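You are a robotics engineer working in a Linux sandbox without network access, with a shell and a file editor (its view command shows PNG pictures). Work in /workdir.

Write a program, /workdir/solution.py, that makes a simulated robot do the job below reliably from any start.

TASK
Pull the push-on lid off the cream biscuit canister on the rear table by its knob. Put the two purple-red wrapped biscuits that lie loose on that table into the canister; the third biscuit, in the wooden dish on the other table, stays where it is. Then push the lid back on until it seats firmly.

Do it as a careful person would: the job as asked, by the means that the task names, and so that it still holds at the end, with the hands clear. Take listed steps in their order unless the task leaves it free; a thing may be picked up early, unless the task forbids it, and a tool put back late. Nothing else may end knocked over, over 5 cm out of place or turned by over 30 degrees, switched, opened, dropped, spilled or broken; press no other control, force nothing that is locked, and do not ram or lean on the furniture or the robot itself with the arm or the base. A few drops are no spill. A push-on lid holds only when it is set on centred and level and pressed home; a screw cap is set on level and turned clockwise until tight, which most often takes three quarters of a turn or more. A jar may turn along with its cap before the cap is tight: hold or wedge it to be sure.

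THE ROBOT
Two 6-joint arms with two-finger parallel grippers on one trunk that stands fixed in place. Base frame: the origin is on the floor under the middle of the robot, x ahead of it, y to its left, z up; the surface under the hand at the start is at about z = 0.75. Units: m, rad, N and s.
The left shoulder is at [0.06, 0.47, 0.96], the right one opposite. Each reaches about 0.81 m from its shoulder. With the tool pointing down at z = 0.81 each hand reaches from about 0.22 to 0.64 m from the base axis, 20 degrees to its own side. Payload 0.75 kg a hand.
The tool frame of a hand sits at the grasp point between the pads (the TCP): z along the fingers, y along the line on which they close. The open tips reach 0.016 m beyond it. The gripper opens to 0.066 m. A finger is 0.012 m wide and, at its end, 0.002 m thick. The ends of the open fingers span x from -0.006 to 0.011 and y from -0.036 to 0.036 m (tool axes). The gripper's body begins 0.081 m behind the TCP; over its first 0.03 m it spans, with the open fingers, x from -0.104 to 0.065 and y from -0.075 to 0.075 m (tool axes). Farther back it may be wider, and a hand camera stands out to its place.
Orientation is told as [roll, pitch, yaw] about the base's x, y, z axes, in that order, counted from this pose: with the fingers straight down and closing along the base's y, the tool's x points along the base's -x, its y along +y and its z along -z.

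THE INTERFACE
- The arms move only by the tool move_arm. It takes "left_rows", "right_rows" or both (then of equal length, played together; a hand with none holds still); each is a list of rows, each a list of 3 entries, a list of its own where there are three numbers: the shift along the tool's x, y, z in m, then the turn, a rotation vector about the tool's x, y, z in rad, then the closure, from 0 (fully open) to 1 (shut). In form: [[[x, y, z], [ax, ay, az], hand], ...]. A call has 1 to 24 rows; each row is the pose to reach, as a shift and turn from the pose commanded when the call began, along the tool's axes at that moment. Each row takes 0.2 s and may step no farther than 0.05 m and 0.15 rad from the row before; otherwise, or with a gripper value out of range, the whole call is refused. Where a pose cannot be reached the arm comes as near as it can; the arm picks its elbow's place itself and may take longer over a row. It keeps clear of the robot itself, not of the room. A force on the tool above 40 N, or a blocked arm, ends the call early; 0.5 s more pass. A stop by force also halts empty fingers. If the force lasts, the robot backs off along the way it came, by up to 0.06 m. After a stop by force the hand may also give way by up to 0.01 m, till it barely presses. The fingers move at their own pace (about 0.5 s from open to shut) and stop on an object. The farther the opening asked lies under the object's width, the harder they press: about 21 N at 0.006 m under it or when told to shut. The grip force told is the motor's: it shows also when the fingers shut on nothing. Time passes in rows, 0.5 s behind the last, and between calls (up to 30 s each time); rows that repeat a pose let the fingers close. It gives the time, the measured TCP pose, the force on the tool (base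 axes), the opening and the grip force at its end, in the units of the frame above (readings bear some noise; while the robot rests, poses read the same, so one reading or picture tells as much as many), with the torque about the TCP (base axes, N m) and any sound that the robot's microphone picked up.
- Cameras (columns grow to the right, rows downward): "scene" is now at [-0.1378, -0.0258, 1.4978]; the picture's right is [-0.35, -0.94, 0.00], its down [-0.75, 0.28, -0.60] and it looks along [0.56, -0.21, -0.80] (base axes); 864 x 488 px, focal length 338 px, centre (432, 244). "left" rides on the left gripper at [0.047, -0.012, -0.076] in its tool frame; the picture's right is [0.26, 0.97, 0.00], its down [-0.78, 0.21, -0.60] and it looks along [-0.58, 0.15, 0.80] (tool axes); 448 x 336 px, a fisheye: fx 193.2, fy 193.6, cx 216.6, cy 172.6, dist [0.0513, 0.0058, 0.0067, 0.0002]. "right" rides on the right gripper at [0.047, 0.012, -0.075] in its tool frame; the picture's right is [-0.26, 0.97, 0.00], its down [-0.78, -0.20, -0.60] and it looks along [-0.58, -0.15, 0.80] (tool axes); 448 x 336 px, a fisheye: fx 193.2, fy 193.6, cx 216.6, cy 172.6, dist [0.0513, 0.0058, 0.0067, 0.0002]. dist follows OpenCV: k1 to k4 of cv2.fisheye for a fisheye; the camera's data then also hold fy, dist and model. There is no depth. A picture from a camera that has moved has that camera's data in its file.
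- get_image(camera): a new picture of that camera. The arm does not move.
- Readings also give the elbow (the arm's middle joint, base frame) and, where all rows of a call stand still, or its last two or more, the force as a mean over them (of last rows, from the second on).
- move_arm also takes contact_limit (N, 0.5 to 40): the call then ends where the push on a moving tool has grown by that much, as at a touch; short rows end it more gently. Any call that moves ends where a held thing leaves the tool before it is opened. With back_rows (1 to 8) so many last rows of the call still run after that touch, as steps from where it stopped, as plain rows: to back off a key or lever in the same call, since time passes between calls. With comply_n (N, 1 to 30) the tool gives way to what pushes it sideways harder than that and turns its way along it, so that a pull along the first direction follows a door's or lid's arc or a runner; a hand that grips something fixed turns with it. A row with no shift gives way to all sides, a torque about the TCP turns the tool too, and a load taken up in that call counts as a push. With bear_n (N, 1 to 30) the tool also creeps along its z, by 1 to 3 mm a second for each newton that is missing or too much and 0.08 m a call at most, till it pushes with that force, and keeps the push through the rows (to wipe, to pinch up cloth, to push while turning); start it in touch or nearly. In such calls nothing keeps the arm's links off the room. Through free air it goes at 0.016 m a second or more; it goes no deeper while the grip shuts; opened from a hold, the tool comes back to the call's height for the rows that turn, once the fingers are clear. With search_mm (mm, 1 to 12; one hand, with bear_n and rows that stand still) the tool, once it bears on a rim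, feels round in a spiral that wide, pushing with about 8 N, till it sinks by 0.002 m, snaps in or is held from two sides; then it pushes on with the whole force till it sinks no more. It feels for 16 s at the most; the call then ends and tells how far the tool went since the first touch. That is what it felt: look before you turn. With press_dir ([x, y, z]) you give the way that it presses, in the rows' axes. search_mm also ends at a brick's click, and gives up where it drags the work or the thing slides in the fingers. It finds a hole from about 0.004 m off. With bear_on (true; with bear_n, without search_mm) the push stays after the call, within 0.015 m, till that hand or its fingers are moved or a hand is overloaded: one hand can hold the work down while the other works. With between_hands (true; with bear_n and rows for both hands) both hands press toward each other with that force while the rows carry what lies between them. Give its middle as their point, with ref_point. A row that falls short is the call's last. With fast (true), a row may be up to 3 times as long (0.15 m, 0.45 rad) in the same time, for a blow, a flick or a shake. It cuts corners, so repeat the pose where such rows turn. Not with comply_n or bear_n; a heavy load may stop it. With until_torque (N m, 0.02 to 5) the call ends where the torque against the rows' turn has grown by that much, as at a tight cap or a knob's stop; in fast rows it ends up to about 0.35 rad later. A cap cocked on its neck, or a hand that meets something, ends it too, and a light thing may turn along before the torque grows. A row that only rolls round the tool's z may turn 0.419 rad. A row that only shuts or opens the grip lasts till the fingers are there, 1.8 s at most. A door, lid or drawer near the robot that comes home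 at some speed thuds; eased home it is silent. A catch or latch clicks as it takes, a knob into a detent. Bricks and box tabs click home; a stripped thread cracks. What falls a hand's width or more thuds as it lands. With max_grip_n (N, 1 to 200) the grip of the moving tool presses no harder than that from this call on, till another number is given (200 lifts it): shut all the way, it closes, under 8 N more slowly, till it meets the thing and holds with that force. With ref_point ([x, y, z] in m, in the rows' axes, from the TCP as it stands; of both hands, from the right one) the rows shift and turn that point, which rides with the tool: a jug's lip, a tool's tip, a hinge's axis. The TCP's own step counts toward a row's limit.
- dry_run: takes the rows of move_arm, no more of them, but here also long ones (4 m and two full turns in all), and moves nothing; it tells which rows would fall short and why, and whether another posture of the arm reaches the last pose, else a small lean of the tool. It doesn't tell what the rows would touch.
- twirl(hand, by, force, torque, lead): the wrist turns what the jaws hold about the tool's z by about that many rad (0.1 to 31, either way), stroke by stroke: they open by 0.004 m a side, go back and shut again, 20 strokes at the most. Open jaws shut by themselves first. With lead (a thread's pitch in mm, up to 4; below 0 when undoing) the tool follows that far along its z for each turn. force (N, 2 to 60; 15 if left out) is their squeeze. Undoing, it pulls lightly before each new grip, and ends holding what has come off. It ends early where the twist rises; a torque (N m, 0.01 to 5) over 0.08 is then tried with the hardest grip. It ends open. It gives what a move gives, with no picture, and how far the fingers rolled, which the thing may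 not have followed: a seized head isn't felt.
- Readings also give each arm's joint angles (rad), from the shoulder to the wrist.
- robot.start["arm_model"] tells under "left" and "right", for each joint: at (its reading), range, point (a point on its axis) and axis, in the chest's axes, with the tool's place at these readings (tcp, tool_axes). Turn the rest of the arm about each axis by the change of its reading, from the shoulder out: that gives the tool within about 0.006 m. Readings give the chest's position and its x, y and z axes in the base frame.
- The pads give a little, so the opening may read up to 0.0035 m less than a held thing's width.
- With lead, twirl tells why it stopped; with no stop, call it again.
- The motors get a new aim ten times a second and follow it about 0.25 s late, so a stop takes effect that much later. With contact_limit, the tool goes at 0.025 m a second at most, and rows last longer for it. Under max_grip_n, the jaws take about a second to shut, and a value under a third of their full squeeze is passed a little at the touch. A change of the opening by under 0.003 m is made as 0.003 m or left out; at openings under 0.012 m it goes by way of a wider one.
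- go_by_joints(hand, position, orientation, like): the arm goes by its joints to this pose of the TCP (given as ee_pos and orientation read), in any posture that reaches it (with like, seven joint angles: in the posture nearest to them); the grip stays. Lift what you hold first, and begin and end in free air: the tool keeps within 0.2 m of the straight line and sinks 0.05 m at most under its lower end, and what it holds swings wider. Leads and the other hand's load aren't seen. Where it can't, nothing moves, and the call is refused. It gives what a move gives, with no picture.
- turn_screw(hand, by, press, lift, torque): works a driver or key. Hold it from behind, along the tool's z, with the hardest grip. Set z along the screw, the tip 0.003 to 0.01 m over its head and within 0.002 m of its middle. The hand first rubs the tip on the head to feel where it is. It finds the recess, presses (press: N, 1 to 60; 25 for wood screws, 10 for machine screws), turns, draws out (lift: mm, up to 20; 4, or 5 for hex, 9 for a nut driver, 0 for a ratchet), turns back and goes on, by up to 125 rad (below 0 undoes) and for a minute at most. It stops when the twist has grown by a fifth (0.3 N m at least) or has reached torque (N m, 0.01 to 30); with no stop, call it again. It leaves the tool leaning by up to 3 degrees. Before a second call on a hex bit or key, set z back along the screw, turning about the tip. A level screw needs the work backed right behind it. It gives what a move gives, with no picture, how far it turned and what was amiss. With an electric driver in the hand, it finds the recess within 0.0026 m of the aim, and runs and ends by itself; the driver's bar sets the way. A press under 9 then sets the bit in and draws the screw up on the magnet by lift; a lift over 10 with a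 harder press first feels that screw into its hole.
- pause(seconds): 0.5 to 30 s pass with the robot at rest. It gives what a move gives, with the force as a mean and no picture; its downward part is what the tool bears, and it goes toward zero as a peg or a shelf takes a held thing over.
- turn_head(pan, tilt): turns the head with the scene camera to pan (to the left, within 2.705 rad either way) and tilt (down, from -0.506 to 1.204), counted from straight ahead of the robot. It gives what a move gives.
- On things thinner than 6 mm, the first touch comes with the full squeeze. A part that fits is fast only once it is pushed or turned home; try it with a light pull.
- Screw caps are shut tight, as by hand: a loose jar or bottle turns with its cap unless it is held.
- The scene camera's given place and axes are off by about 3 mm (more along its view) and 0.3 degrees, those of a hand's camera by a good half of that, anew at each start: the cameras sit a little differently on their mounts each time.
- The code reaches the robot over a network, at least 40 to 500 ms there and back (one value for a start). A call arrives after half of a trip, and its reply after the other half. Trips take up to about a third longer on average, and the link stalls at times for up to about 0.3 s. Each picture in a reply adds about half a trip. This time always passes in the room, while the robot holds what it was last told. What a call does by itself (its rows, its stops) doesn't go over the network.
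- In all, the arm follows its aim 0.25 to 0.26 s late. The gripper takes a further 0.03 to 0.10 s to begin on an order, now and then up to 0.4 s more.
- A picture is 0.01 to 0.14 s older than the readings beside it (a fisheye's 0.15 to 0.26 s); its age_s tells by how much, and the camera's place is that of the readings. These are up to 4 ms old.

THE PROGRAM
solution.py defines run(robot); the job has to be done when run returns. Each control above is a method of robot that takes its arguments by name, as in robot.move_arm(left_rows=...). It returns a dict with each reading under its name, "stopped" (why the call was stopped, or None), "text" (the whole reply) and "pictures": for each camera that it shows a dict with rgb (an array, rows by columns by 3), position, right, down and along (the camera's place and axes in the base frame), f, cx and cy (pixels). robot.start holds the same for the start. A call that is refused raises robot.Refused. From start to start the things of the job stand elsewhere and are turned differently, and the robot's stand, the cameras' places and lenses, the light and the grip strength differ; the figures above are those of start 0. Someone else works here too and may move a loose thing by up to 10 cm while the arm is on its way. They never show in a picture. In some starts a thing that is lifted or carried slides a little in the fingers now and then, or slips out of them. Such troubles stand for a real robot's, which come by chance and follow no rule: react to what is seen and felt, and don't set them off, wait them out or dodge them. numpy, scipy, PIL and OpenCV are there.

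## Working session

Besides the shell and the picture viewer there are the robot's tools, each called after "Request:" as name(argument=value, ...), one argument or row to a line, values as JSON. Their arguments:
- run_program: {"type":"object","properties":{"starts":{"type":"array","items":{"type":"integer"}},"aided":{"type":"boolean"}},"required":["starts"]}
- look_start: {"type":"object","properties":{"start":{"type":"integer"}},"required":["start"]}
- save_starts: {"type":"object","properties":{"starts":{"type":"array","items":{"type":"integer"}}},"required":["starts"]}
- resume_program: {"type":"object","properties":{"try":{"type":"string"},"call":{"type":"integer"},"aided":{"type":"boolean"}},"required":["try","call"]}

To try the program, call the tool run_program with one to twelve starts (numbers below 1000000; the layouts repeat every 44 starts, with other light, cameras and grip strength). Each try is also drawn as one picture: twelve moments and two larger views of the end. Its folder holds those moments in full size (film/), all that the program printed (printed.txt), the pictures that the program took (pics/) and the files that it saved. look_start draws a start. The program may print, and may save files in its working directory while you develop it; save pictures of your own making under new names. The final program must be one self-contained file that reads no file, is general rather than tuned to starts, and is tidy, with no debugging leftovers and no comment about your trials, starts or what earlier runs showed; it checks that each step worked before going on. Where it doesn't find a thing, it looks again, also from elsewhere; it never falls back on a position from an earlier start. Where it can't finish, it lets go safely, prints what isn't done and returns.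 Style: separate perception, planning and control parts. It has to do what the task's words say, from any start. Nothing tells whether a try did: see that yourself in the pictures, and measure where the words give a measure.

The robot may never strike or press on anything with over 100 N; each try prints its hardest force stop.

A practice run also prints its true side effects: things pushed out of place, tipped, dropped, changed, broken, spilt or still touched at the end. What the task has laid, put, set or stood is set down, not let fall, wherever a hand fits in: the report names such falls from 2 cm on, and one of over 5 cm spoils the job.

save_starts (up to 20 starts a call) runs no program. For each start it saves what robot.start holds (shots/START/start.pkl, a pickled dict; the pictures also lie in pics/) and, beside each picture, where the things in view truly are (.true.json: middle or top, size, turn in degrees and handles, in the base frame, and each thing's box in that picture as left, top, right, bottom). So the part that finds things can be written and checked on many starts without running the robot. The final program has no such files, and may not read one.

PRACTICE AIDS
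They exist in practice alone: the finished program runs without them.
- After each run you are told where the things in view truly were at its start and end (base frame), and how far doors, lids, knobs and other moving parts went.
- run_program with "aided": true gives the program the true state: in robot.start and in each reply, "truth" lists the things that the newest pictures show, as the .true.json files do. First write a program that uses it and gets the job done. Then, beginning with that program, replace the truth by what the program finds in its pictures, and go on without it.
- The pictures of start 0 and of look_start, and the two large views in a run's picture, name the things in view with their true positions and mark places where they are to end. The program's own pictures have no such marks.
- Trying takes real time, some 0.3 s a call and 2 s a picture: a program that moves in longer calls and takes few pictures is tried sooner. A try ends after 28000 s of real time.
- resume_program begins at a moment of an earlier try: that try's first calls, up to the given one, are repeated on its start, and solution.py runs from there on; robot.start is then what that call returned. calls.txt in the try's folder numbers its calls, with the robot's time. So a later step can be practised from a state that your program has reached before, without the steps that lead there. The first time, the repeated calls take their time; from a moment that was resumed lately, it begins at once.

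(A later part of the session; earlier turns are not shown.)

View /workdir/pics/m0.png

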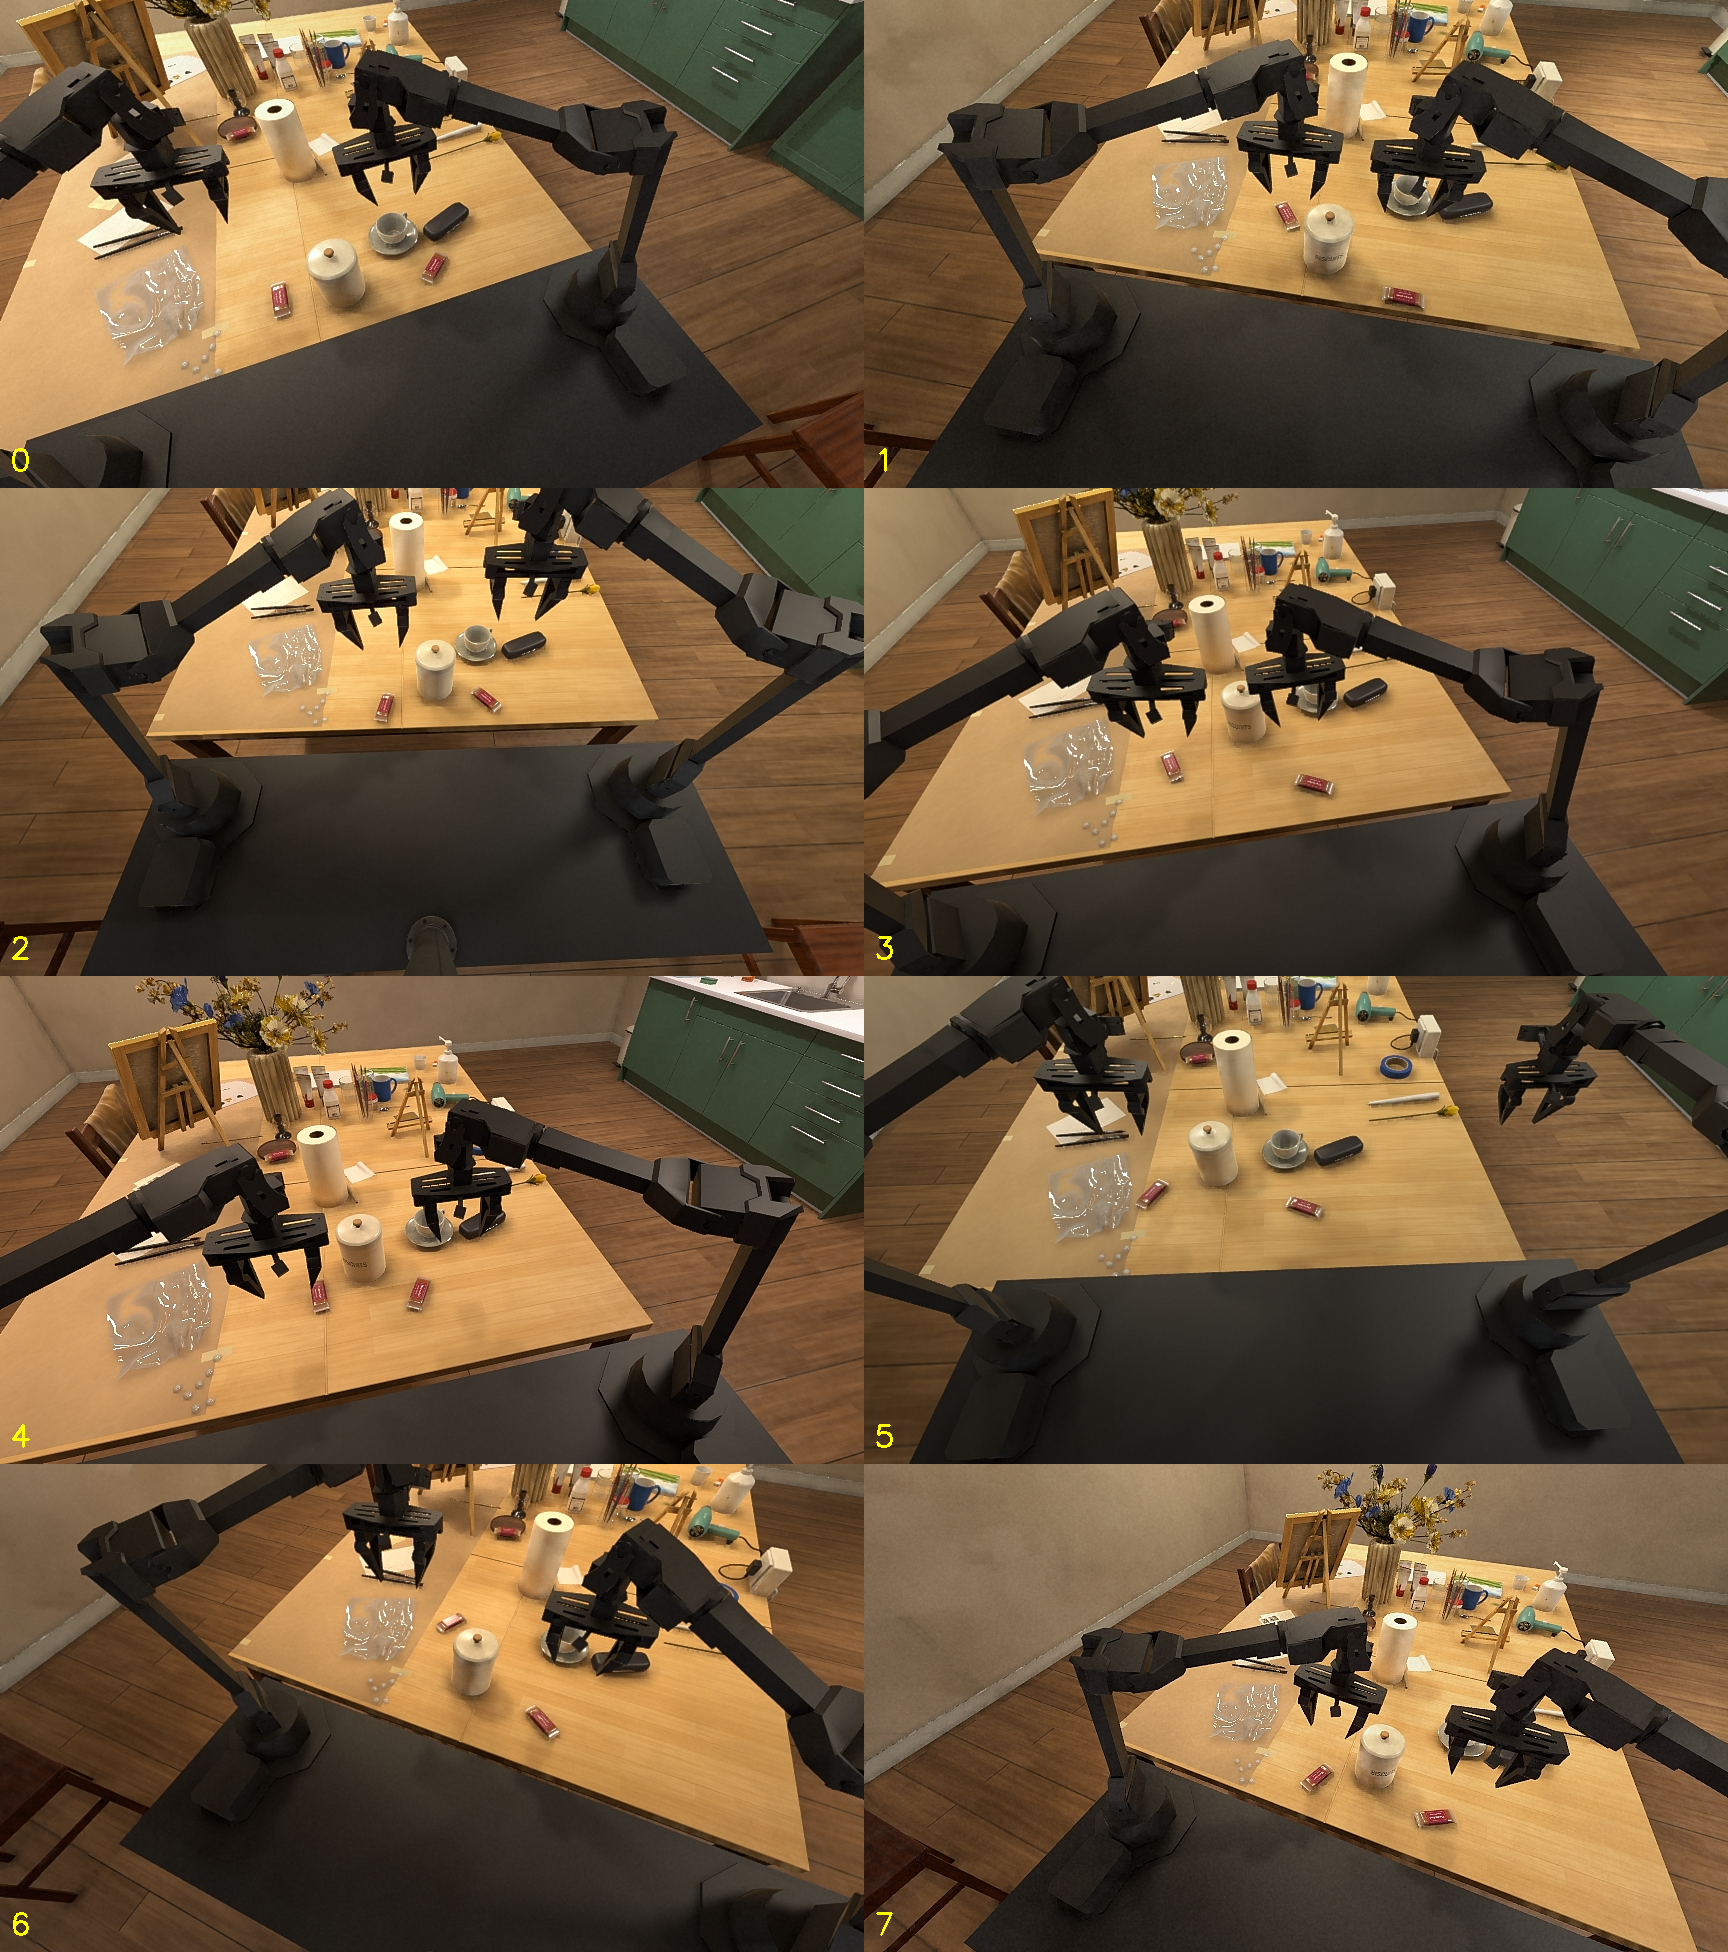

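```bash
cd /workdir; cat > z.py <<'E'
import pickle,numpy as np,cv2,json
ims=[]
for s in [0,1,4,14,15,31,13,25]:
    d=pickle.load(open(f'shots/{s}/start.pkl','rb'))
    t=[t for t in json.load(open(f'shots/{s}/pics/000_scene.true.json'))['things'] if t['name']=='lid'][0]
    b=t['box'];cx=(b[0]+b[2])//2;cy=(b[1]+b[3])//2+15
    im=d['pictures']['scene']['rgb'][cy-55:cy+55,cx-55:cx+55,::-1]
    ims.append(cv2.resize(im,None,fx=4,fy=4,interpolation=cv2.INTER_CUBIC))
a=np.vstack([np.hstack(ims[:4]),np.hstack(ims[4:])])
d=pickle.load(open(f'shots/1/start.pkl','rb'))
b=np.hstack([cv2.resize(d['pictures'][c]['rgb'][:,:,::-1],(880,660),interpolation=cv2.INTER_CUBIC) for c in ['left','right']])
cv2.imwrite('pics/z.png',np.vstack([a,b]))
E
python3 z.py
```

```text
(no output)
```

View /workdir/pics/z.png

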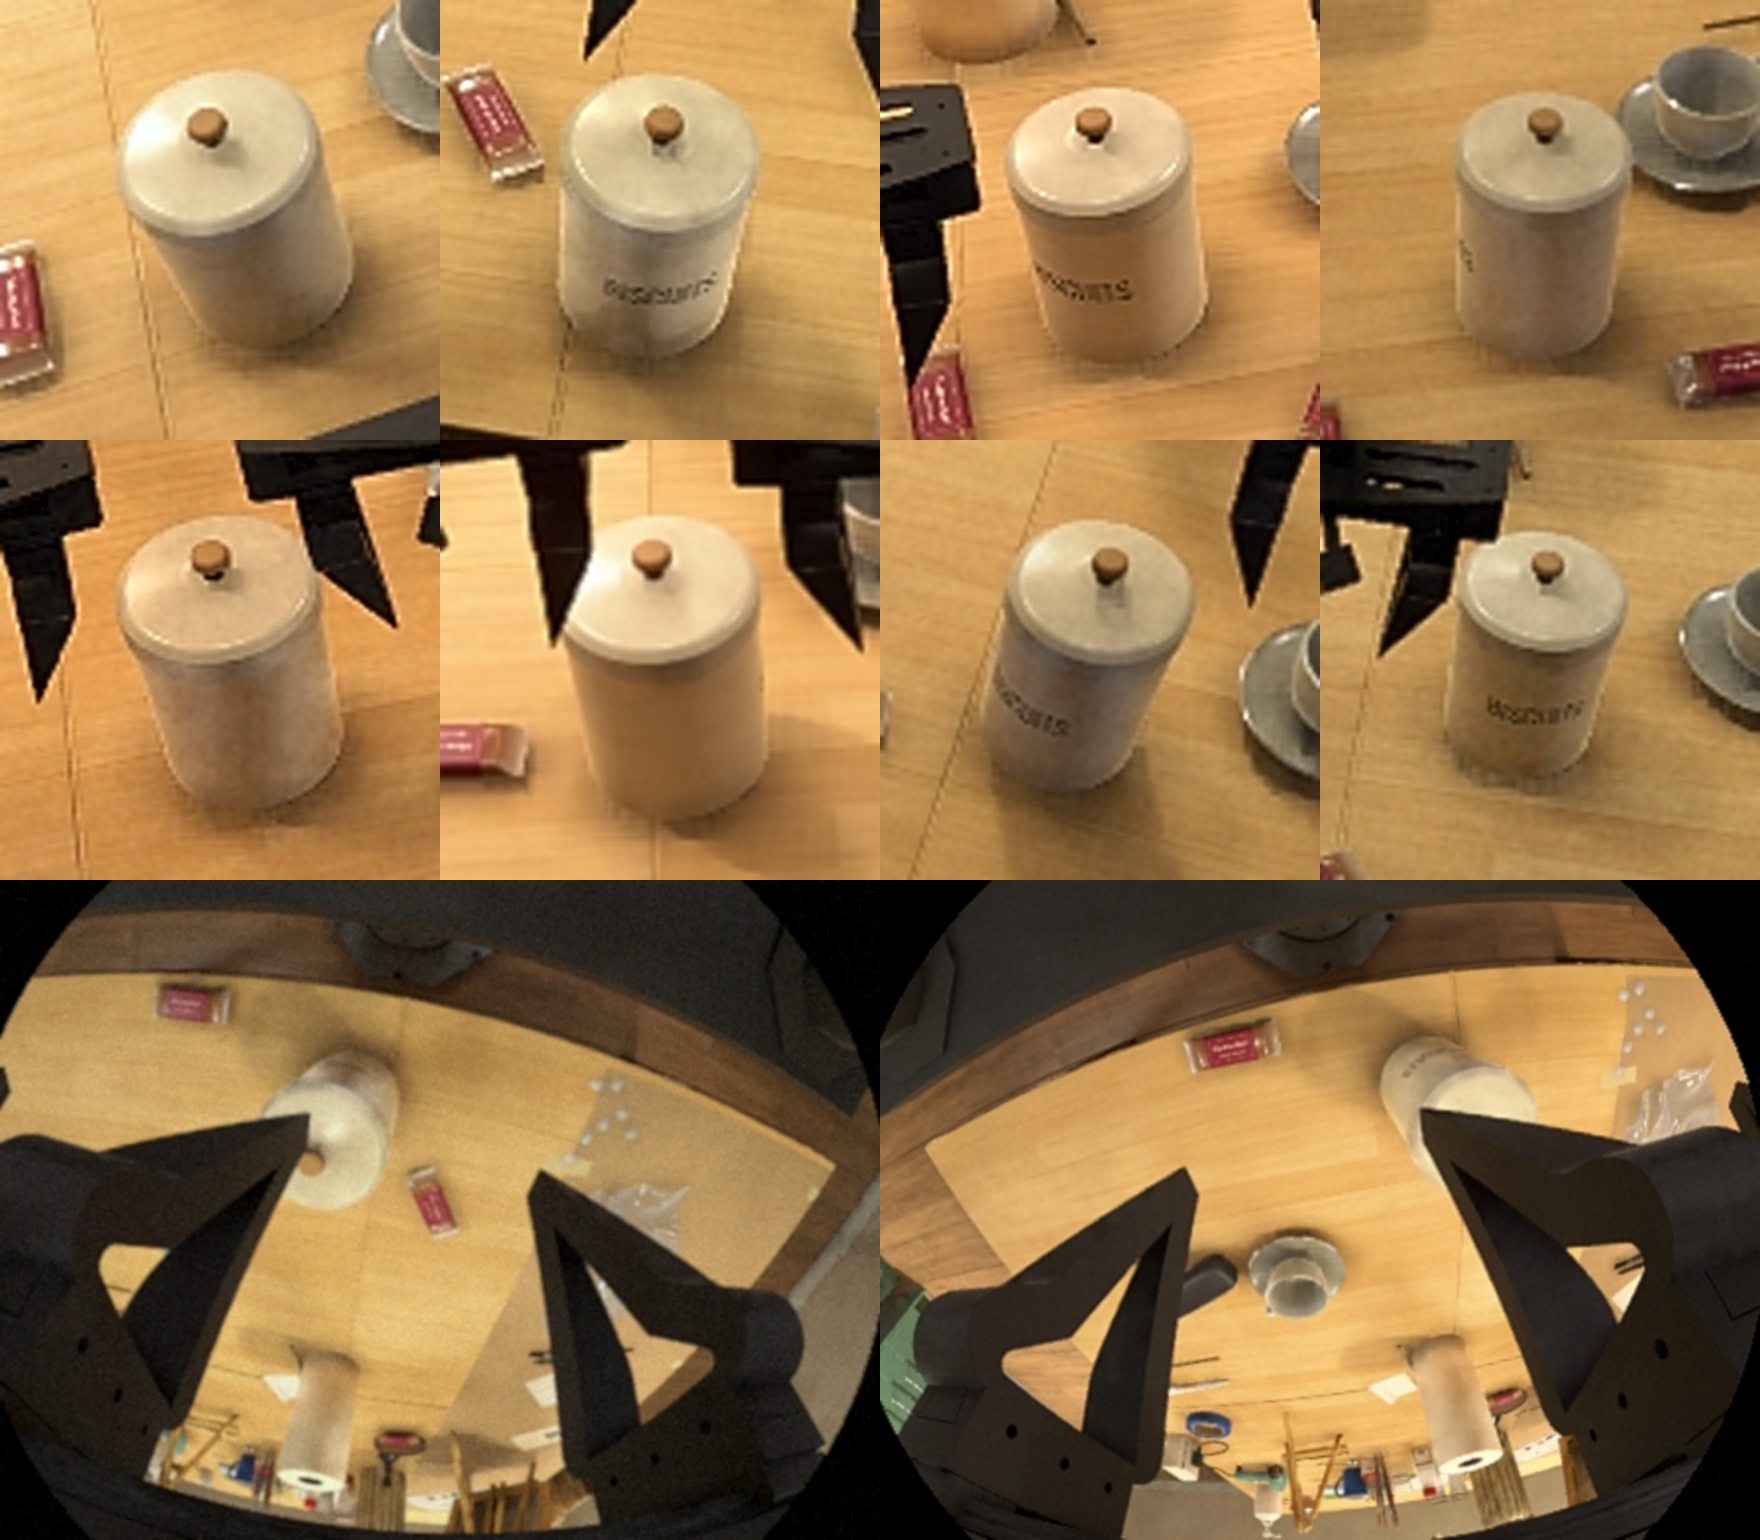

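```bash
mkdir -p /workdir/dev; cd /workdir/dev; cat > kin0.py <<'E'
import pickle,numpy as np
from scipy.spatial.transform import Rotation as Rot
np.set_printoptions(precision=4,suppress=True,linewidth=150)
for s in [0,5]:
  d=pickle.load(open(f'../shots/{s}/start.pkl','rb'))
  for h in ['left','right']:
    m=d['arm_model'][h]
    P=np.array(m['point']);A=np.array(m['axis']);q=np.array(m['at'])
    R=np.eye(3);t=np.zeros(3)
    print(h)
    for i in range(7):
        if i==2: continue
        a=A[i]/np.linalg.norm(A[i])
        print(i,R@P[i]+t,R@a)
        Ri=Rot.from_rotvec(-a*q[i]).as_matrix()
        t=R@(P[i]-Ri@P[i])+t;R=R@Ri
    print(R@m['tcp']+t,'\n',(R@np.array(m['tool_axes']).T).T)
E
python3 kin0.py
```

```text
left
0 [ 0.06    0.47   -0.0481] [ 0.  0. -1.]
1 [0.06 0.47 0.  ] [-0.  1.  0.]
3 [0.1196 0.47   0.3   ] [-0.  1. -0.]
4 [0.1196 0.47   0.4999] [ 0.     -0.0001 -1.    ]
5 [0.1195 0.47   0.6   ] [-0.0001  1.     -0.0001]
6 [0.1195 0.47   0.7048] [-0.     -0.0001 -1.    ]
[0.1194 0.4701 0.7998] 
 [[ 1.     -0.0008  0.0008]
 [ 0.0007  1.     -0.0001]
 [-0.0008  0.0001  1.    ]]
right
0 [ 0.06  -0.47  -0.048] [0. 0. 1.]
1 [ 0.06 -0.47 -0.  ] [-0.  1.  0.]
3 [ 0.1195 -0.47    0.3   ] [-0.  1.  0.]
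4 [ 0.1196 -0.47    0.5   ] [ 0.     -0.0001  1.    ]
5 [ 0.1195 -0.4701  0.6   ] [0. 1. 0.]
6 [ 0.1195 -0.47    0.7048] [0.     0.0001 1.    ]
[ 0.1195 -0.4701  0.7998] 
 [[ 1.      0.0008  0.0008]
 [-0.0008  1.     -0.0001]
 [-0.0008  0.0001  1.    ]]
left
0 [ 0.06   0.47  -0.048] [ 0.  0. -1.]
1 [0.06 0.47 0.  ] [-0.  1.  0.]
3 [0.1195 0.4701 0.3   ] [-0.  1. -0.]
4 [0.1195 0.47   0.5   ] [ 0.0001  0.     -1.    ]
5 [0.1195 0.47   0.6   ] [-0.  1.  0.]
6 [0.1195 0.47   0.7047] [ 0.0001 -0.     -1.    ]
[0.1194 0.47   0.7997] 
 [[ 1.     -0.0007  0.0009]
 [ 0.0008  1.     -0.    ]
 [-0.0009  0.      1.    ]]
right
0 [ 0.06   -0.47   -0.0481] [0. 0. 1.]
1 [ 0.06 -0.47 -0.  ] [-0.0001  1.      0.    ]
3 [ 0.1196 -0.47    0.3   ] [-0.0001  1.     -0.    ]
4 [ 0.1196 -0.47    0.4999] [-0.0001 -0.      1.    ]
5 [ 0.1195 -0.47    0.5999] [-0.0001  1.      0.    ]
6 [ 0.1195 -0.47    0.7046] [-0.0001 -0.      1.    ]
[ 0.1195 -0.47    0.7996] 
 [[ 1.      0.001   0.0009]
 [-0.001   1.      0.    ]
 [-0.0009 -0.      1.    ]]
```

```bash
cd /workdir/dev; cat > lib0.py <<'E'
import pickle, time
import numpy as np, cv2
from scipy.spatial.transform import Rotation as Rot
np.set_printoptions(precision=4,suppress=True,linewidth=150)
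R0=np.diag([-1.,1,-1])
def rx(a): return Rot.from_rotvec([a,0,0]).as_matrix()
def ry(a): return Rot.from_rotvec([0,a,0]).as_matrix()
def rz(a): return Rot.from_rotvec([0,0,a]).as_matrix()
def rpy2R(o): return Rot.from_euler('xyz',o).as_matrix()@R0
def R2rpy(R): return Rot.from_matrix(R@R0).as_euler('xyz')
def logR(R): return Rot.from_matrix(R).as_rotvec()
def expR(v): return Rot.from_rotvec(v).as_matrix()
SH={'left':np.array([.06,.47,.96]),'right':np.array([.06,-.47,.96])}
SG={'left':-1,'right':1}
def fk(h,q):
    s=SG[h]
    R=rz(s*q[0])@ry(q[1]); p=SH[h]+R@[.0595,0,.3]
    R=R@ry(q[3]); p=p+R@[0,0,.3]
    R=R@rz(s*q[4])@ry(q[5])@rz(s*q[6])
    return p+R@[0,0,.2],R
def tilted(az,t,flip=False):
    R=rz(az)@ry(-t)@R0
    return R@rz(np.pi) if flip else R
class Bot:
    def __init__(s,robot):
        s.r=robot; s.last=robot.start; s.log=[('start',{},robot.start)]
        s.cmd={h:s.pose(h) for h in SH}; s.g={h:1-s.last[h+'_gripper_width']/.066 for h in SH}
        s.g={h:float(np.clip(v,0,1)) for h,v in s.g.items()}
    def pose(s,h): return np.array(s.last[h+'_ee_pos']),rpy2R(s.last[h+'_orientation'])
    def call(s,name,tag='',**k):
        r=getattr(s.r,name)(**k)
        s.log.append((name+':'+tag,k,r))
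        if 'left_ee_pos' in r: s.last=r
        return r
    def show(s,h,tag):
        r=s.last;p,R=s.pose(h)
        print(len(s.log)-1,tag,'t',r['clock'],'p',p,'dp',(p-s.cmd[h][0])*1000,'dR',np.degrees(logR(R@s.cmd[h][1].T)).round(1),'F',r[h+'_wrist_force'],'w',r[h+'_gripper_width'],r[h+'_gripper_force'],'stop',r['stopped'],list(r.get('pictures',{})))
    def go(s,h,p=None,R=None,g=None,v=.03,w=.12,hold=0,tag='',**k):
        p0,Ra=s.cmd[h]
        p=p0 if p is None else np.array(p,float); R=Ra if R is None else R
        if g is not None: s.g[h]=g
        d=Ra.T@(p-p0); rv=logR(Ra.T@R)
        n=int(max(1,np.ceil(np.linalg.norm(d)/v),np.ceil(np.linalg.norm(rv)/w)))
        if n+hold>24:
            s.go(h,(p0+p)/2,Ra@expR(rv/2),v=v,w=w,**k); return s.go(h,p,R,v=v,w=w,hold=hold,tag=tag,**k)
        rows=[[list(map(float,d*f)),list(map(float,rv*f)),s.g[h]] for f in list(np.arange(1,n+1)/n)+[1]*hold]
        r=s.call('move_arm',tag,**{h+'_rows':rows},**k)
        s.cmd[h]=(p,R); s.show(h,tag)
        if r['stopped']: s.cmd[h]=s.pose(h); print(r['text'])
        return r
    def pic(s,c,tag=''):
        r=s.call('get_image',tag,camera=c); return r
    def save(s): pickle.dump(s.log,open('log.pkl','wb'))
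def thing(r,n): return [t for t in r['truth'] if t['name']==n]
E
cat > e1.py <<'E'
def run(robot):
    b=Bot(robot)
    try:
        print(type(robot.start['truth']), robot.start['truth'])
        lid=thing(robot.start,'lid')[0]; k=np.array(lid['handles'][0]); h='left'
        b.go('right',[.3,-.45,1.1],tag='park')
        print(b.last['text']); print(b.last.keys())
        az=np.arctan2(*(k-SH[h])[1::-1])
        R=tilted(az,0)
        b.go(h,k+[0,0,.10],R,tag='above')
        r=b.pic(h); print(r['text'],r.keys())
        b.go(h,k+[0,0,.05],R,tag='above'); b.pic(h)
        b.go(h,k+[0,0,.025],R,tag='above'); b.pic(h); b.pic('scene')
        R=tilted(az,.7)
        b.go(h,k+[0,0,.025],R,tag='above'); b.pic(h); b.pic('scene')
        b.go(h,k+[0,0,.06],R,tag='above'); b.pic(h)
        R=tilted(az,1.4)
        b.go(h,k+[0,0,.06]-R[:,2]*.07,R,tag='above'); b.pic(h); b.pic('scene')
    finally: b.save()
E
cat lib0.py e1.py > ../solution.py
```

```text
(no output)
```

Request:
run_program(
  starts=[0],
  aided=true,
)

```text
start 0: the program ran to its end; ended at 13 s after 16 calls; force stops 0; side effects: none; picture: runs/004_start0/film.png
truly, at the start (base frame, m): biscuit canister middle [0.333, 0.039, 0.817], turned 61.0 degrees; wrapped biscuit middle [0.313, -0.195, 0.758], turned -47.0 degrees; wrapped biscuit middle [0.356, 0.191, 0.758], turned -179.0 degrees; lid middle [0.333, 0.039, 0.893], turned 61.0 degrees; coffee cup middle [0.453, -0.133, 0.783], turned -55.0 degrees; saucer middle [0.446, -0.123, 0.76], turned 90.0 degrees; glasses case lid middle [0.438, -0.278, 0.779], turned to -0.0 degrees (shut 0.0, open 95.0); glasses case middle [0.438, -0.278, 0.759], turned 114.0 degrees
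truly, at the end (base frame, m): biscuit canister middle [0.333, 0.039, 0.817], turned 61.0 degrees; wrapped biscuit middle [0.313, -0.195, 0.758], turned -47.0 degrees; wrapped biscuit middle [0.356, 0.191, 0.758], turned -179.0 degrees; lid middle [0.333, 0.039, 0.893], turned 61.0 degrees; coffee cup middle [0.453, -0.133, 0.783], turned -55.0 degrees; saucer middle [0.446, -0.123, 0.76], turned 90.0 degrees; glasses case lid middle [0.438, -0.278, 0.779], turned to -0.0 degrees (shut 0.0, open 95.0); glasses case middle [0.438, -0.278, 0.759], turned 114.0 degrees
truly, parts that move: glasses case lid turns from 0 (shut) to 95 (open) degrees: -0 at the start, -0 to -0 on the way, -0 at the end
ves': 'turns', 'axis': [0.41, -0.91, 0.0], 'pivot': [0.409, -0.291, 0.768], 'now': -0.0, 'shut_open': [0.0, 95.0]}, {'name': 'glasses case', 'centre': [0.438, -0.278, 0.759], 'size': [0.15, 0.06, 0.018], 'yaw': 114.0, 'tilt': 0, 'foot_top_z': [0.75, 0.768]}]
1 park t 3.1 p [ 0.3036 -0.4508  1.0969] dp [ 3.6 -0.8 -3.1] dR [0.7 0.6 0.1] F [12.3, 2.3, 5.0] w 0.066 0.1 stop None []
clock: 3.1
left_ee_pos: [0.3027, 0.1841, 1.1123]
left_orientation: [0.009, 0.007, -0.002]
left_wrist_force: [-1.1, 2.3, -1.9]
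left_ft_torque: [-0.08, 0.01, 0.02]
left_gripper_width: 0.066
left_gripper_force: 0.1
left_joint angles: [0.867, 0.079, 0.0, 1.299, 0.002, 1.775, 0.864]
left_elbow: [0.1141, 0.407, 1.254]
right_ee_pos: [0.3036, -0.4508, 1.0969]
right_orientation: [0.004, 0.016, 0.002]
right_wrist_force: [12.3, 2.3, 5.0]
right_ft_torque: [-0.05, -0.36, -0.03]
right_gripper_width: 0.066
right_gripper_force: 0.1
right_joint angles: [0.075, -0.361, 0.0, 1.817, 0.005, 1.703, 0.073]
right_elbow: [0.01, -0.474, 1.2621]
right joints allow a turn about the tool's z of: [2.967, -2.967]
chest position: [-0.0, 0.0, 0.96]
chest axes: [[1.0, 0.0, 0.0], [0.0, 1.0, 0.0], [0.0, 0.0, 1.0]]
head pan, tilt: [-0.358, 0.93]
dict_keys(['stopped', 'text', 'clock', 'left_ee_pos', 'left_orientation', 'left_wrist_force', 'left_ft_torque', 'left_gripper_width', 'left_gripper_force', 'left_joint angles', 'left_elbow', 'right_ee_pos', 'right_orientation', 'right_wrist_force', 'right_ft_torque', 'right_gripper_width', 'right_gripper_force', 'right_joint angles', 'right_elbow', "right joints allow a turn about the tool's z of", 'chest position', 'chest axes', 'head pan, tilt', 'truth', 'pictures'])
2 above t 5.5 p [0.3336 0.041  1.0114] dp [0.6 2.  1.4] dR [-0.  -0.2  0.4] F [-13.1, 22.6, -9.4] w 0.066 0.0 stop None []
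taken dict_keys(['stopped', 'text', 'taken', 'truth', 'pictures'])
4 above t 6.7 p [0.3348 0.0385 0.9638] dp [ 1.8 -0.5  3.8] dR [-0.2 -0.4  0.1] F [3.5, -5.4, 5.2] w 0.066 0.1 stop None []
6 above t 7.6 p [0.3352 0.0378 0.9431] dp [ 2.2 -1.2  8.1] dR [-0.5 -0.6  0.1] F [2.5, -3.5, 6.9] w 0.066 0.0 stop None []
9 above t 9.7 p [0.3323 0.0377 0.9232] dp [ -0.7  -1.3 -11.8] dR [1.5 0.8 0.1] F [7.5, -14.8, -2.3] w 0.066 0.0 stop None []
12 above t 11.0 p [0.3319 0.0396 0.9528] dp [ -1.1   0.6 -17.2] dR [ 1.6  0.9 -0.1] F [-0.3, 0.9, -9.4] w 0.066 0.0 stop None []
14 above t 12.9 p [0.2988 0.0949 0.9831] dp [ 2.7119 -2.3748  1.2023] dR [ 0.4 -0.1  0.4] F [2.8, -6.9, 0.9] w 0.066 0.1 stop None []
```

```bash
cd /workdir; ls runs/004_start0 runs/004_start0/*/; cat runs/004_start0/calls.txt | cut -c1-150; cat > dev/sheet.py <<'E'
import pickle,sys,numpy as np,cv2
log=pickle.load(open(sys.argv[1]+'/log.pkl','rb'))
cams=sys.argv[2].split(','); sc=float(sys.argv[3]) if len(sys.argv)>3 else 1.5
lo,hi=(int(sys.argv[4]),int(sys.argv[5])) if len(sys.argv)>5 else (1,9999)
ims=[]
for i,(n,k,r) in enumerate(log):
    if not lo<=i<=hi: continue
    for c,p in r.get('pictures',{}).items():
        if c in cams:
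            im=p['rgb'][:,:,::-1]
            if c=='scene': im=im[40:40+336,208:208+448]
            im=cv2.resize(im,None,fx=sc,fy=sc,interpolation=cv2.INTER_CUBIC)
            cv2.putText(im,f'{i} {c} {n.split(":")[-1]}',(5,20),0,.6,(0,255,0),2); ims.append(im)
n=max(1,int(1800//ims[0].shape[1]))
while len(ims)%n: ims.append(ims[0]*0)
cv2.imwrite('/workdir/pics/sheet.png',np.vstack([np.hstack(ims[i:i+n]) for i in range(0,len(ims),n)]))
E
python3 dev/sheet.py runs/004_start0 left,scene 1.33
```

```text
runs/004_start0:
calls.txt
film
film.png
log.pkl
pics
printed.txt
solution.py

runs/004_start0/film/:
00_0s.png
01_0s.png
02_6s.png
03_6s.png
04_8s.png
05_8s.png
06_10s.png
07_10s.png
08_13s.png
09_13s.png
10_13s.png
11_13s.png

runs/004_start0/pics/:
000_left.json
000_left.png
000_right.json
000_right.png
000_scene.json
000_scene.png
004_left.json
004_left.png
006_left.json
006_left.png
008_left.json
008_left.png
009_scene.json
009_scene.png
011_left.json
011_left.png
012_scene.json
012_scene.png
014_left.json
014_left.png
016_left.json
016_left.png
017_scene.json
017_scene.png
1 3.1 s move_arm
2 5.5 s move_arm
3 5.6 s get_image
4 6.7 s move_arm
5 6.8 s get_image
6 7.6 s move_arm
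7 7.7 s get_image
8 7.8 s get_image
9 9.7 s move_arm
10 9.8 s get_image
11 9.9 s get_image
12 11.0 s move_arm
13 11.1 s get_image
14 12.9 s move_arm
15 13.2 s get_image
16 13.3 s get_image
```

View /workdir/pics/sheet.png

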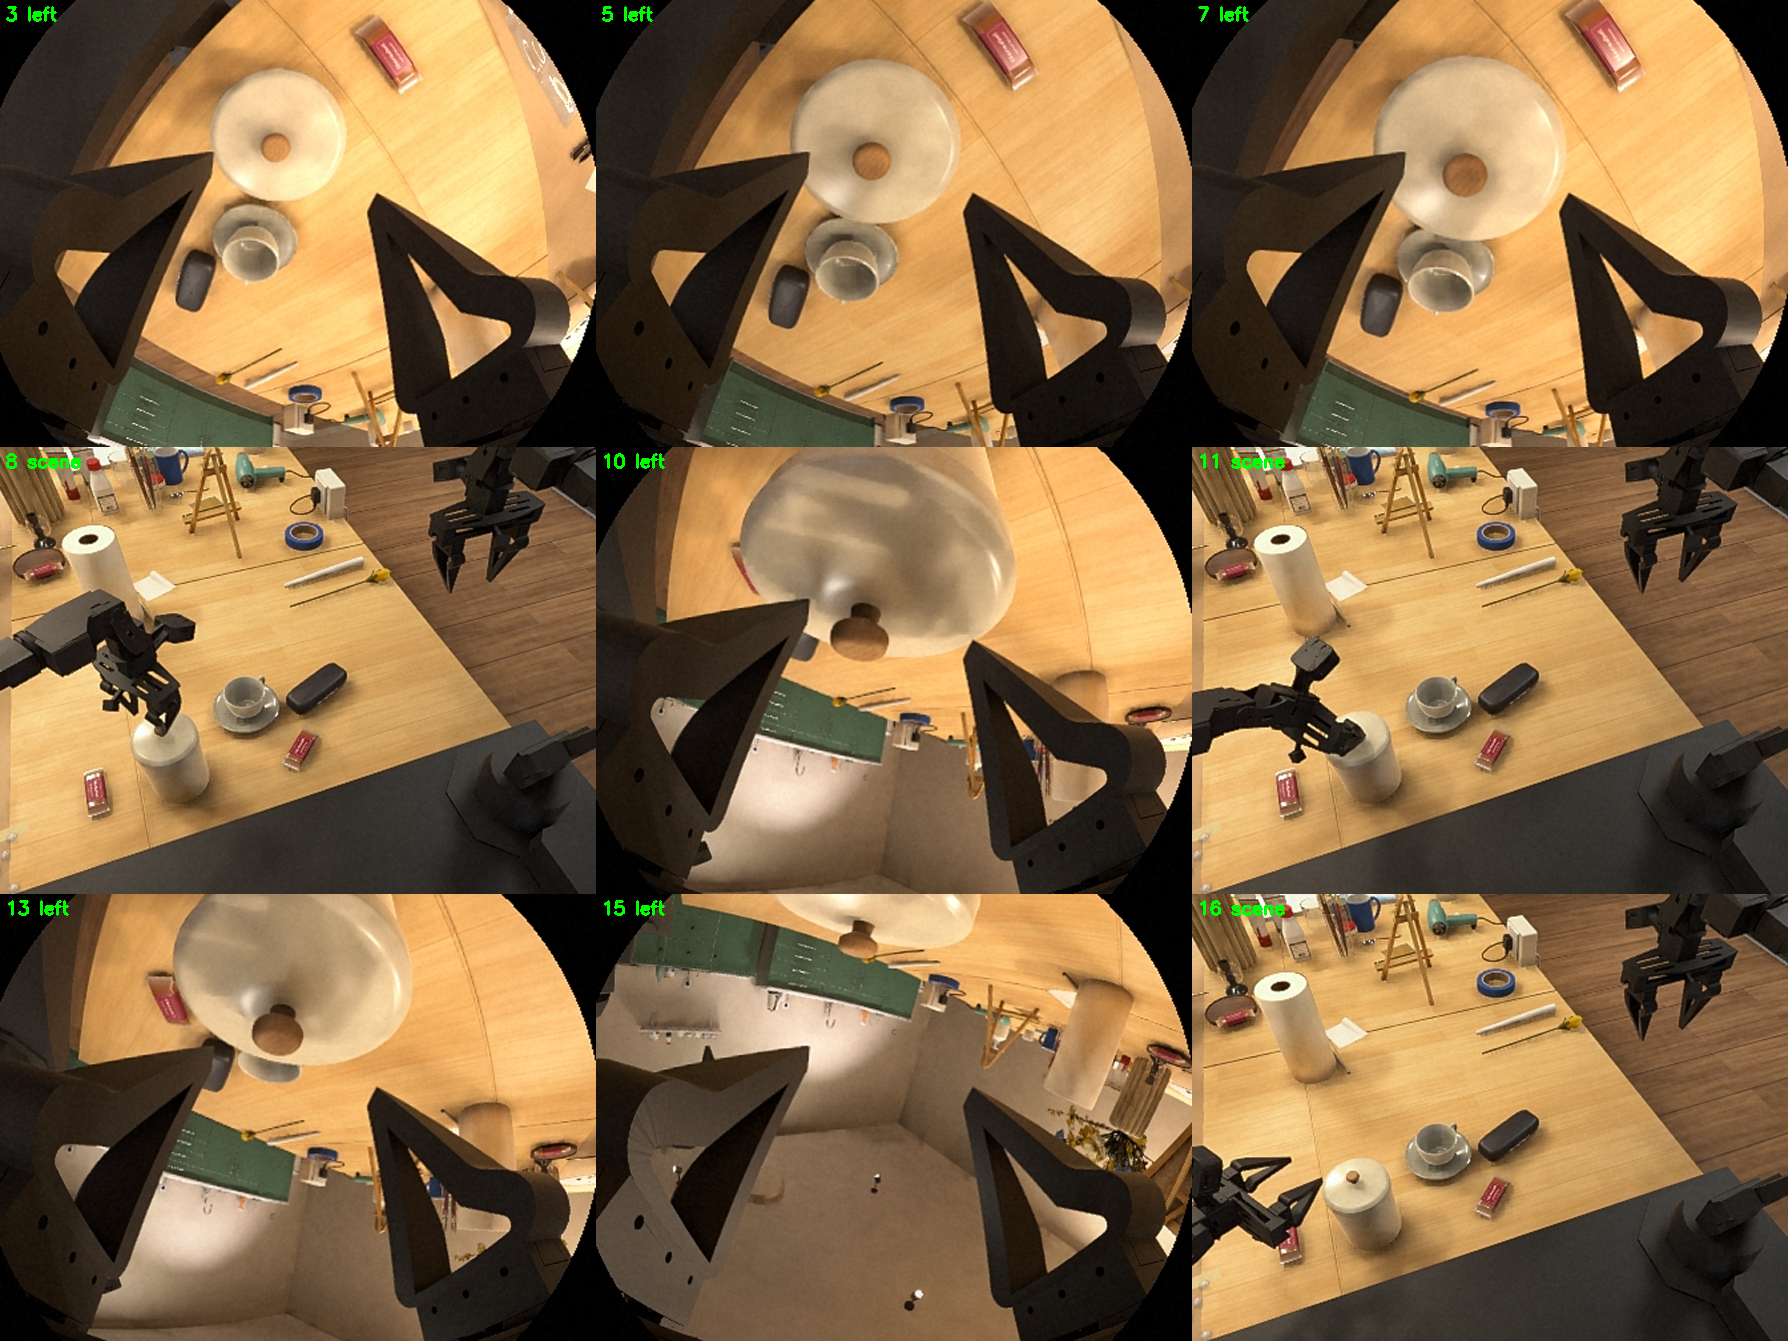

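```bash
cd /workdir/dev; cat > cam0.py <<'E'
import numpy as np,cv2
def axes(p): 
    M=np.array([p['right'],p['down'],p['along']]).T
    u,s,v=np.linalg.svd(M); return u@v
def proj(p,X,pos=None,R=None):
    R=axes(p) if R is None else R; pos=p['position'] if pos is None else pos
    c=(np.asarray(X)-pos)@R
    if 'dist' in p:
        r=np.hypot(c[...,0],c[...,1]); th=np.arctan2(r,c[...,2]); k=p['dist']; t2=th*th
        td=th*(1+t2*(k[0]+t2*(k[1]+t2*(k[2]+t2*k[3]))))/np.maximum(r,1e-9)
        return np.stack([p['cx']+p['f']*c[...,0]*td,p['cy']+p['fy']*c[...,1]*td],-1)
    return np.stack([p['cx']+p['f']*c[...,0]/c[...,2],p['cy']+p['f']*c[...,1]/c[...,2]],-1)
def circ(c,r,z,n=60):
    a=np.linspace(0,2*np.pi,n,endpoint=False); return np.stack([c[0]+r*np.cos(a),c[1]+r*np.sin(a),0*a+z],1)
def dots(im,uv,sc,col):
    for u in uv:
        if np.all(np.abs(u)<3000): cv2.circle(im,(int((u[0]+.5)*sc),int((u[1]+.5)*sc)),1,col,-1)
def box(t,z=.758):
    a=np.radians(t['yaw']); e=np.array([np.cos(a),np.sin(a),0]); n=np.array([-e[1],e[0],0]); c=np.array(t['centre'])
    s=np.linspace(-1,1,10)[:,None]
    return np.vstack([c+e*.047*s+n*.017,c+e*.047*s-n*.017,c+e*.047+n*.017*s,c-e*.047+n*.017*s])
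E
cat > ov.py <<'E'
import pickle,sys,numpy as np,cv2
from cam0 import *
log=pickle.load(open(sys.argv[1]+'/log.pkl','rb'))
ids=list(map(int,sys.argv[2].split(',')));sc=2
ims=[]
for i in ids:
    r=log[i][2]
    for c,p in r['pictures'].items():
        im=cv2.resize(p['rgb'][:,:,::-1],None,fx=sc,fy=sc,interpolation=cv2.INTER_CUBIC)
        for t in log[0][2]['truth']:
            if t['name']=='lid':
                for rr,z in [(.056,.885),(.053,.75),(.01,.91)]: dots(im,proj(p,circ(t['centre'],rr,z)),sc,(255,0,0))
            if t['name']=='wrapped biscuit': dots(im,proj(p,box(t)),sc,(0,255,0))
            if t['name']=='saucer': dots(im,proj(p,circ(t['centre'],.067,.77)),sc,(0,255,0))
        if c=='scene': im=im[80:80+672,416:416+896]
        ims.append(im)
cv2.imwrite('/workdir/pics/sheet.png',np.vstack([np.hstack(ims[i:i+2]) for i in range(0,len(ims),2)]))
E
python3 ov.py ../runs/004_start0 3,7,13,16
```

```text
(no output)
```

View /workdir/pics/sheet.png

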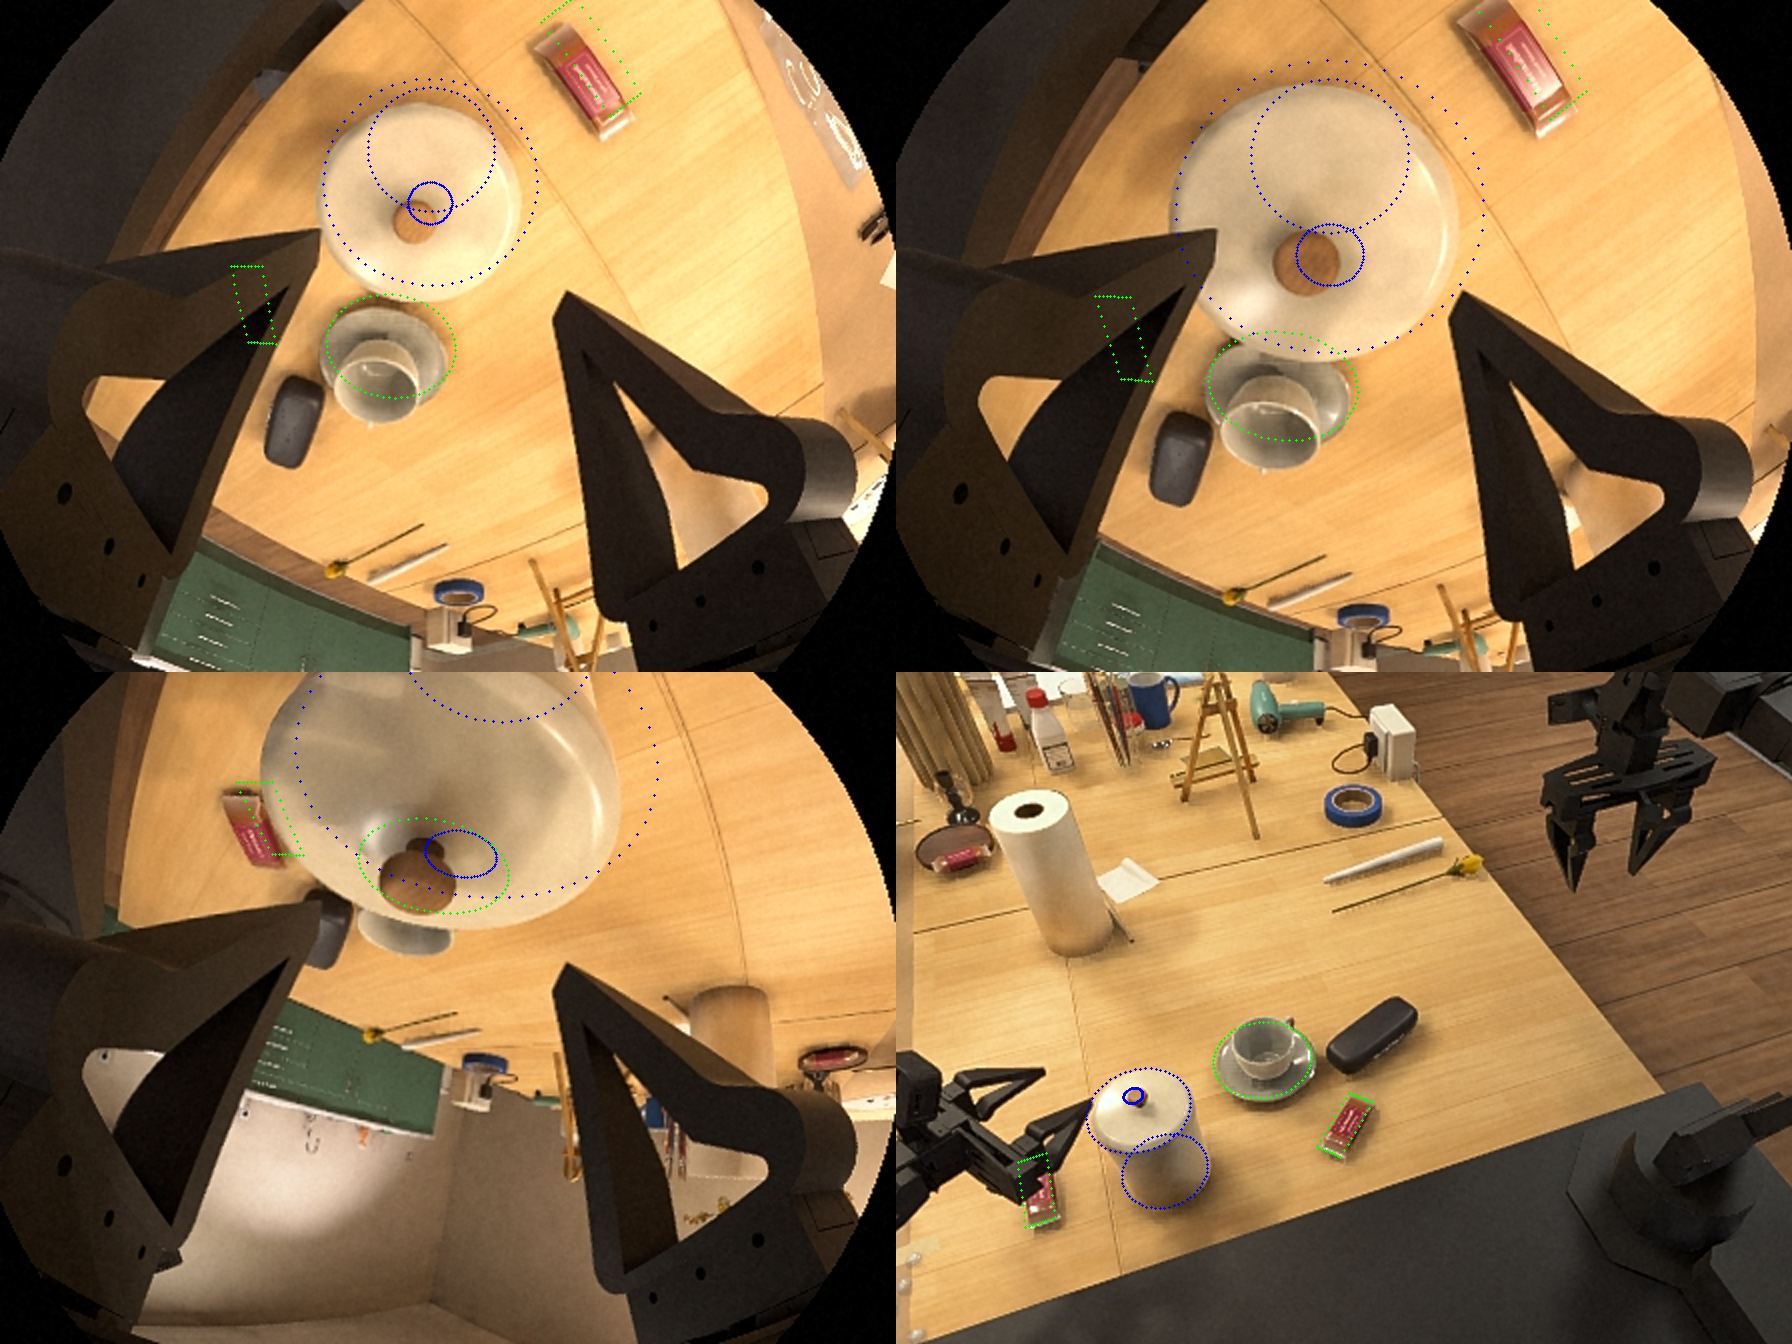

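```bash
cd /workdir/dev; cat >> cam0.py <<'E'
def ray(p,uv,R=None):
    R=axes(p) if R is None else R
    uv=np.asarray(uv,float); x=(uv[...,0]-p['cx'])/p['f']; y=(uv[...,1]-p['cy'])/p.get('fy',p['f'])
    if 'dist' in p:
        td=np.hypot(x,y); k=p['dist']; th=td.copy()
        for _ in range(8):
            t2=th*th; th=td/(1+t2*(k[0]+t2*(k[1]+t2*(k[2]+t2*k[3]))))
        s=np.sin(th)/np.maximum(td,1e-9); c=np.stack([x*s,y*s,np.cos(th)],-1)
    else:
        c=np.stack([x,y,np.ones_like(x)],-1); c/=np.linalg.norm(c,axis=-1,keepdims=True)
    return c@R.T
def onplane(p,uv,z):
    d=ray(p,uv); return p['position']+d*((z-p['position'][2])/d[...,2])[...,None]
E
cat > e2.py <<'E'
def run(robot):
    b=Bot(robot)
    try:
        lid=thing(robot.start,'lid')[0]; k=np.array(lid['handles'][0]); h='left'
        b.go('right',[.3,-.3,1.05],tag='park')
        az=np.arctan2(*(k-SH[h])[1::-1])
        R=tilted(az,0)
        b.go(h,k+[0,0,.10],R,tag='above')
        b.go(h,k+[0,0,.05],R,tag='above')
        b.go(h,k+[0,0,.025],R,tag='above'); p=b.pic(h)['pictures'][h]
        k2=onplane(p,[204.5,131.5],.910); print(k2)
        b.go(h,k2+[-.002,.001,.0],R,g=.4,tag='down'); b.pic(h)
        b.go(h,g=1,hold=3,tag='shut'); b.pic(h)
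        for i in range(7):
            r=b.go(h,b.cmd[h][0]+[0,0,.01],v=.005,tag='pull'); print(r['text'].split('head pan')[-1]); 
            r=b.pic('scene'); print([(t['name'],t['centre'],t['tilt']) for t in r['truth'] if t['name'] in('lid','biscuit canister')])
        b.pic(h)
        b.go(h,b.cmd[h][0]+[0,0.2,.03]); b.pic('scene'); b.pic(h)
        h='right'
        az=np.arctan2(*(k-SH[h])[1::-1])
        b.go(h,k+[0,0,.05],tilted(az,0)); b.pic(h)
        b.go(h,k+[0,0,.05],tilted(az,.6)); b.pic(h)
    finally: b.save()
E
cat lib0.py cam0.py e2.py > ../solution.py
```

```text
(no output)
```

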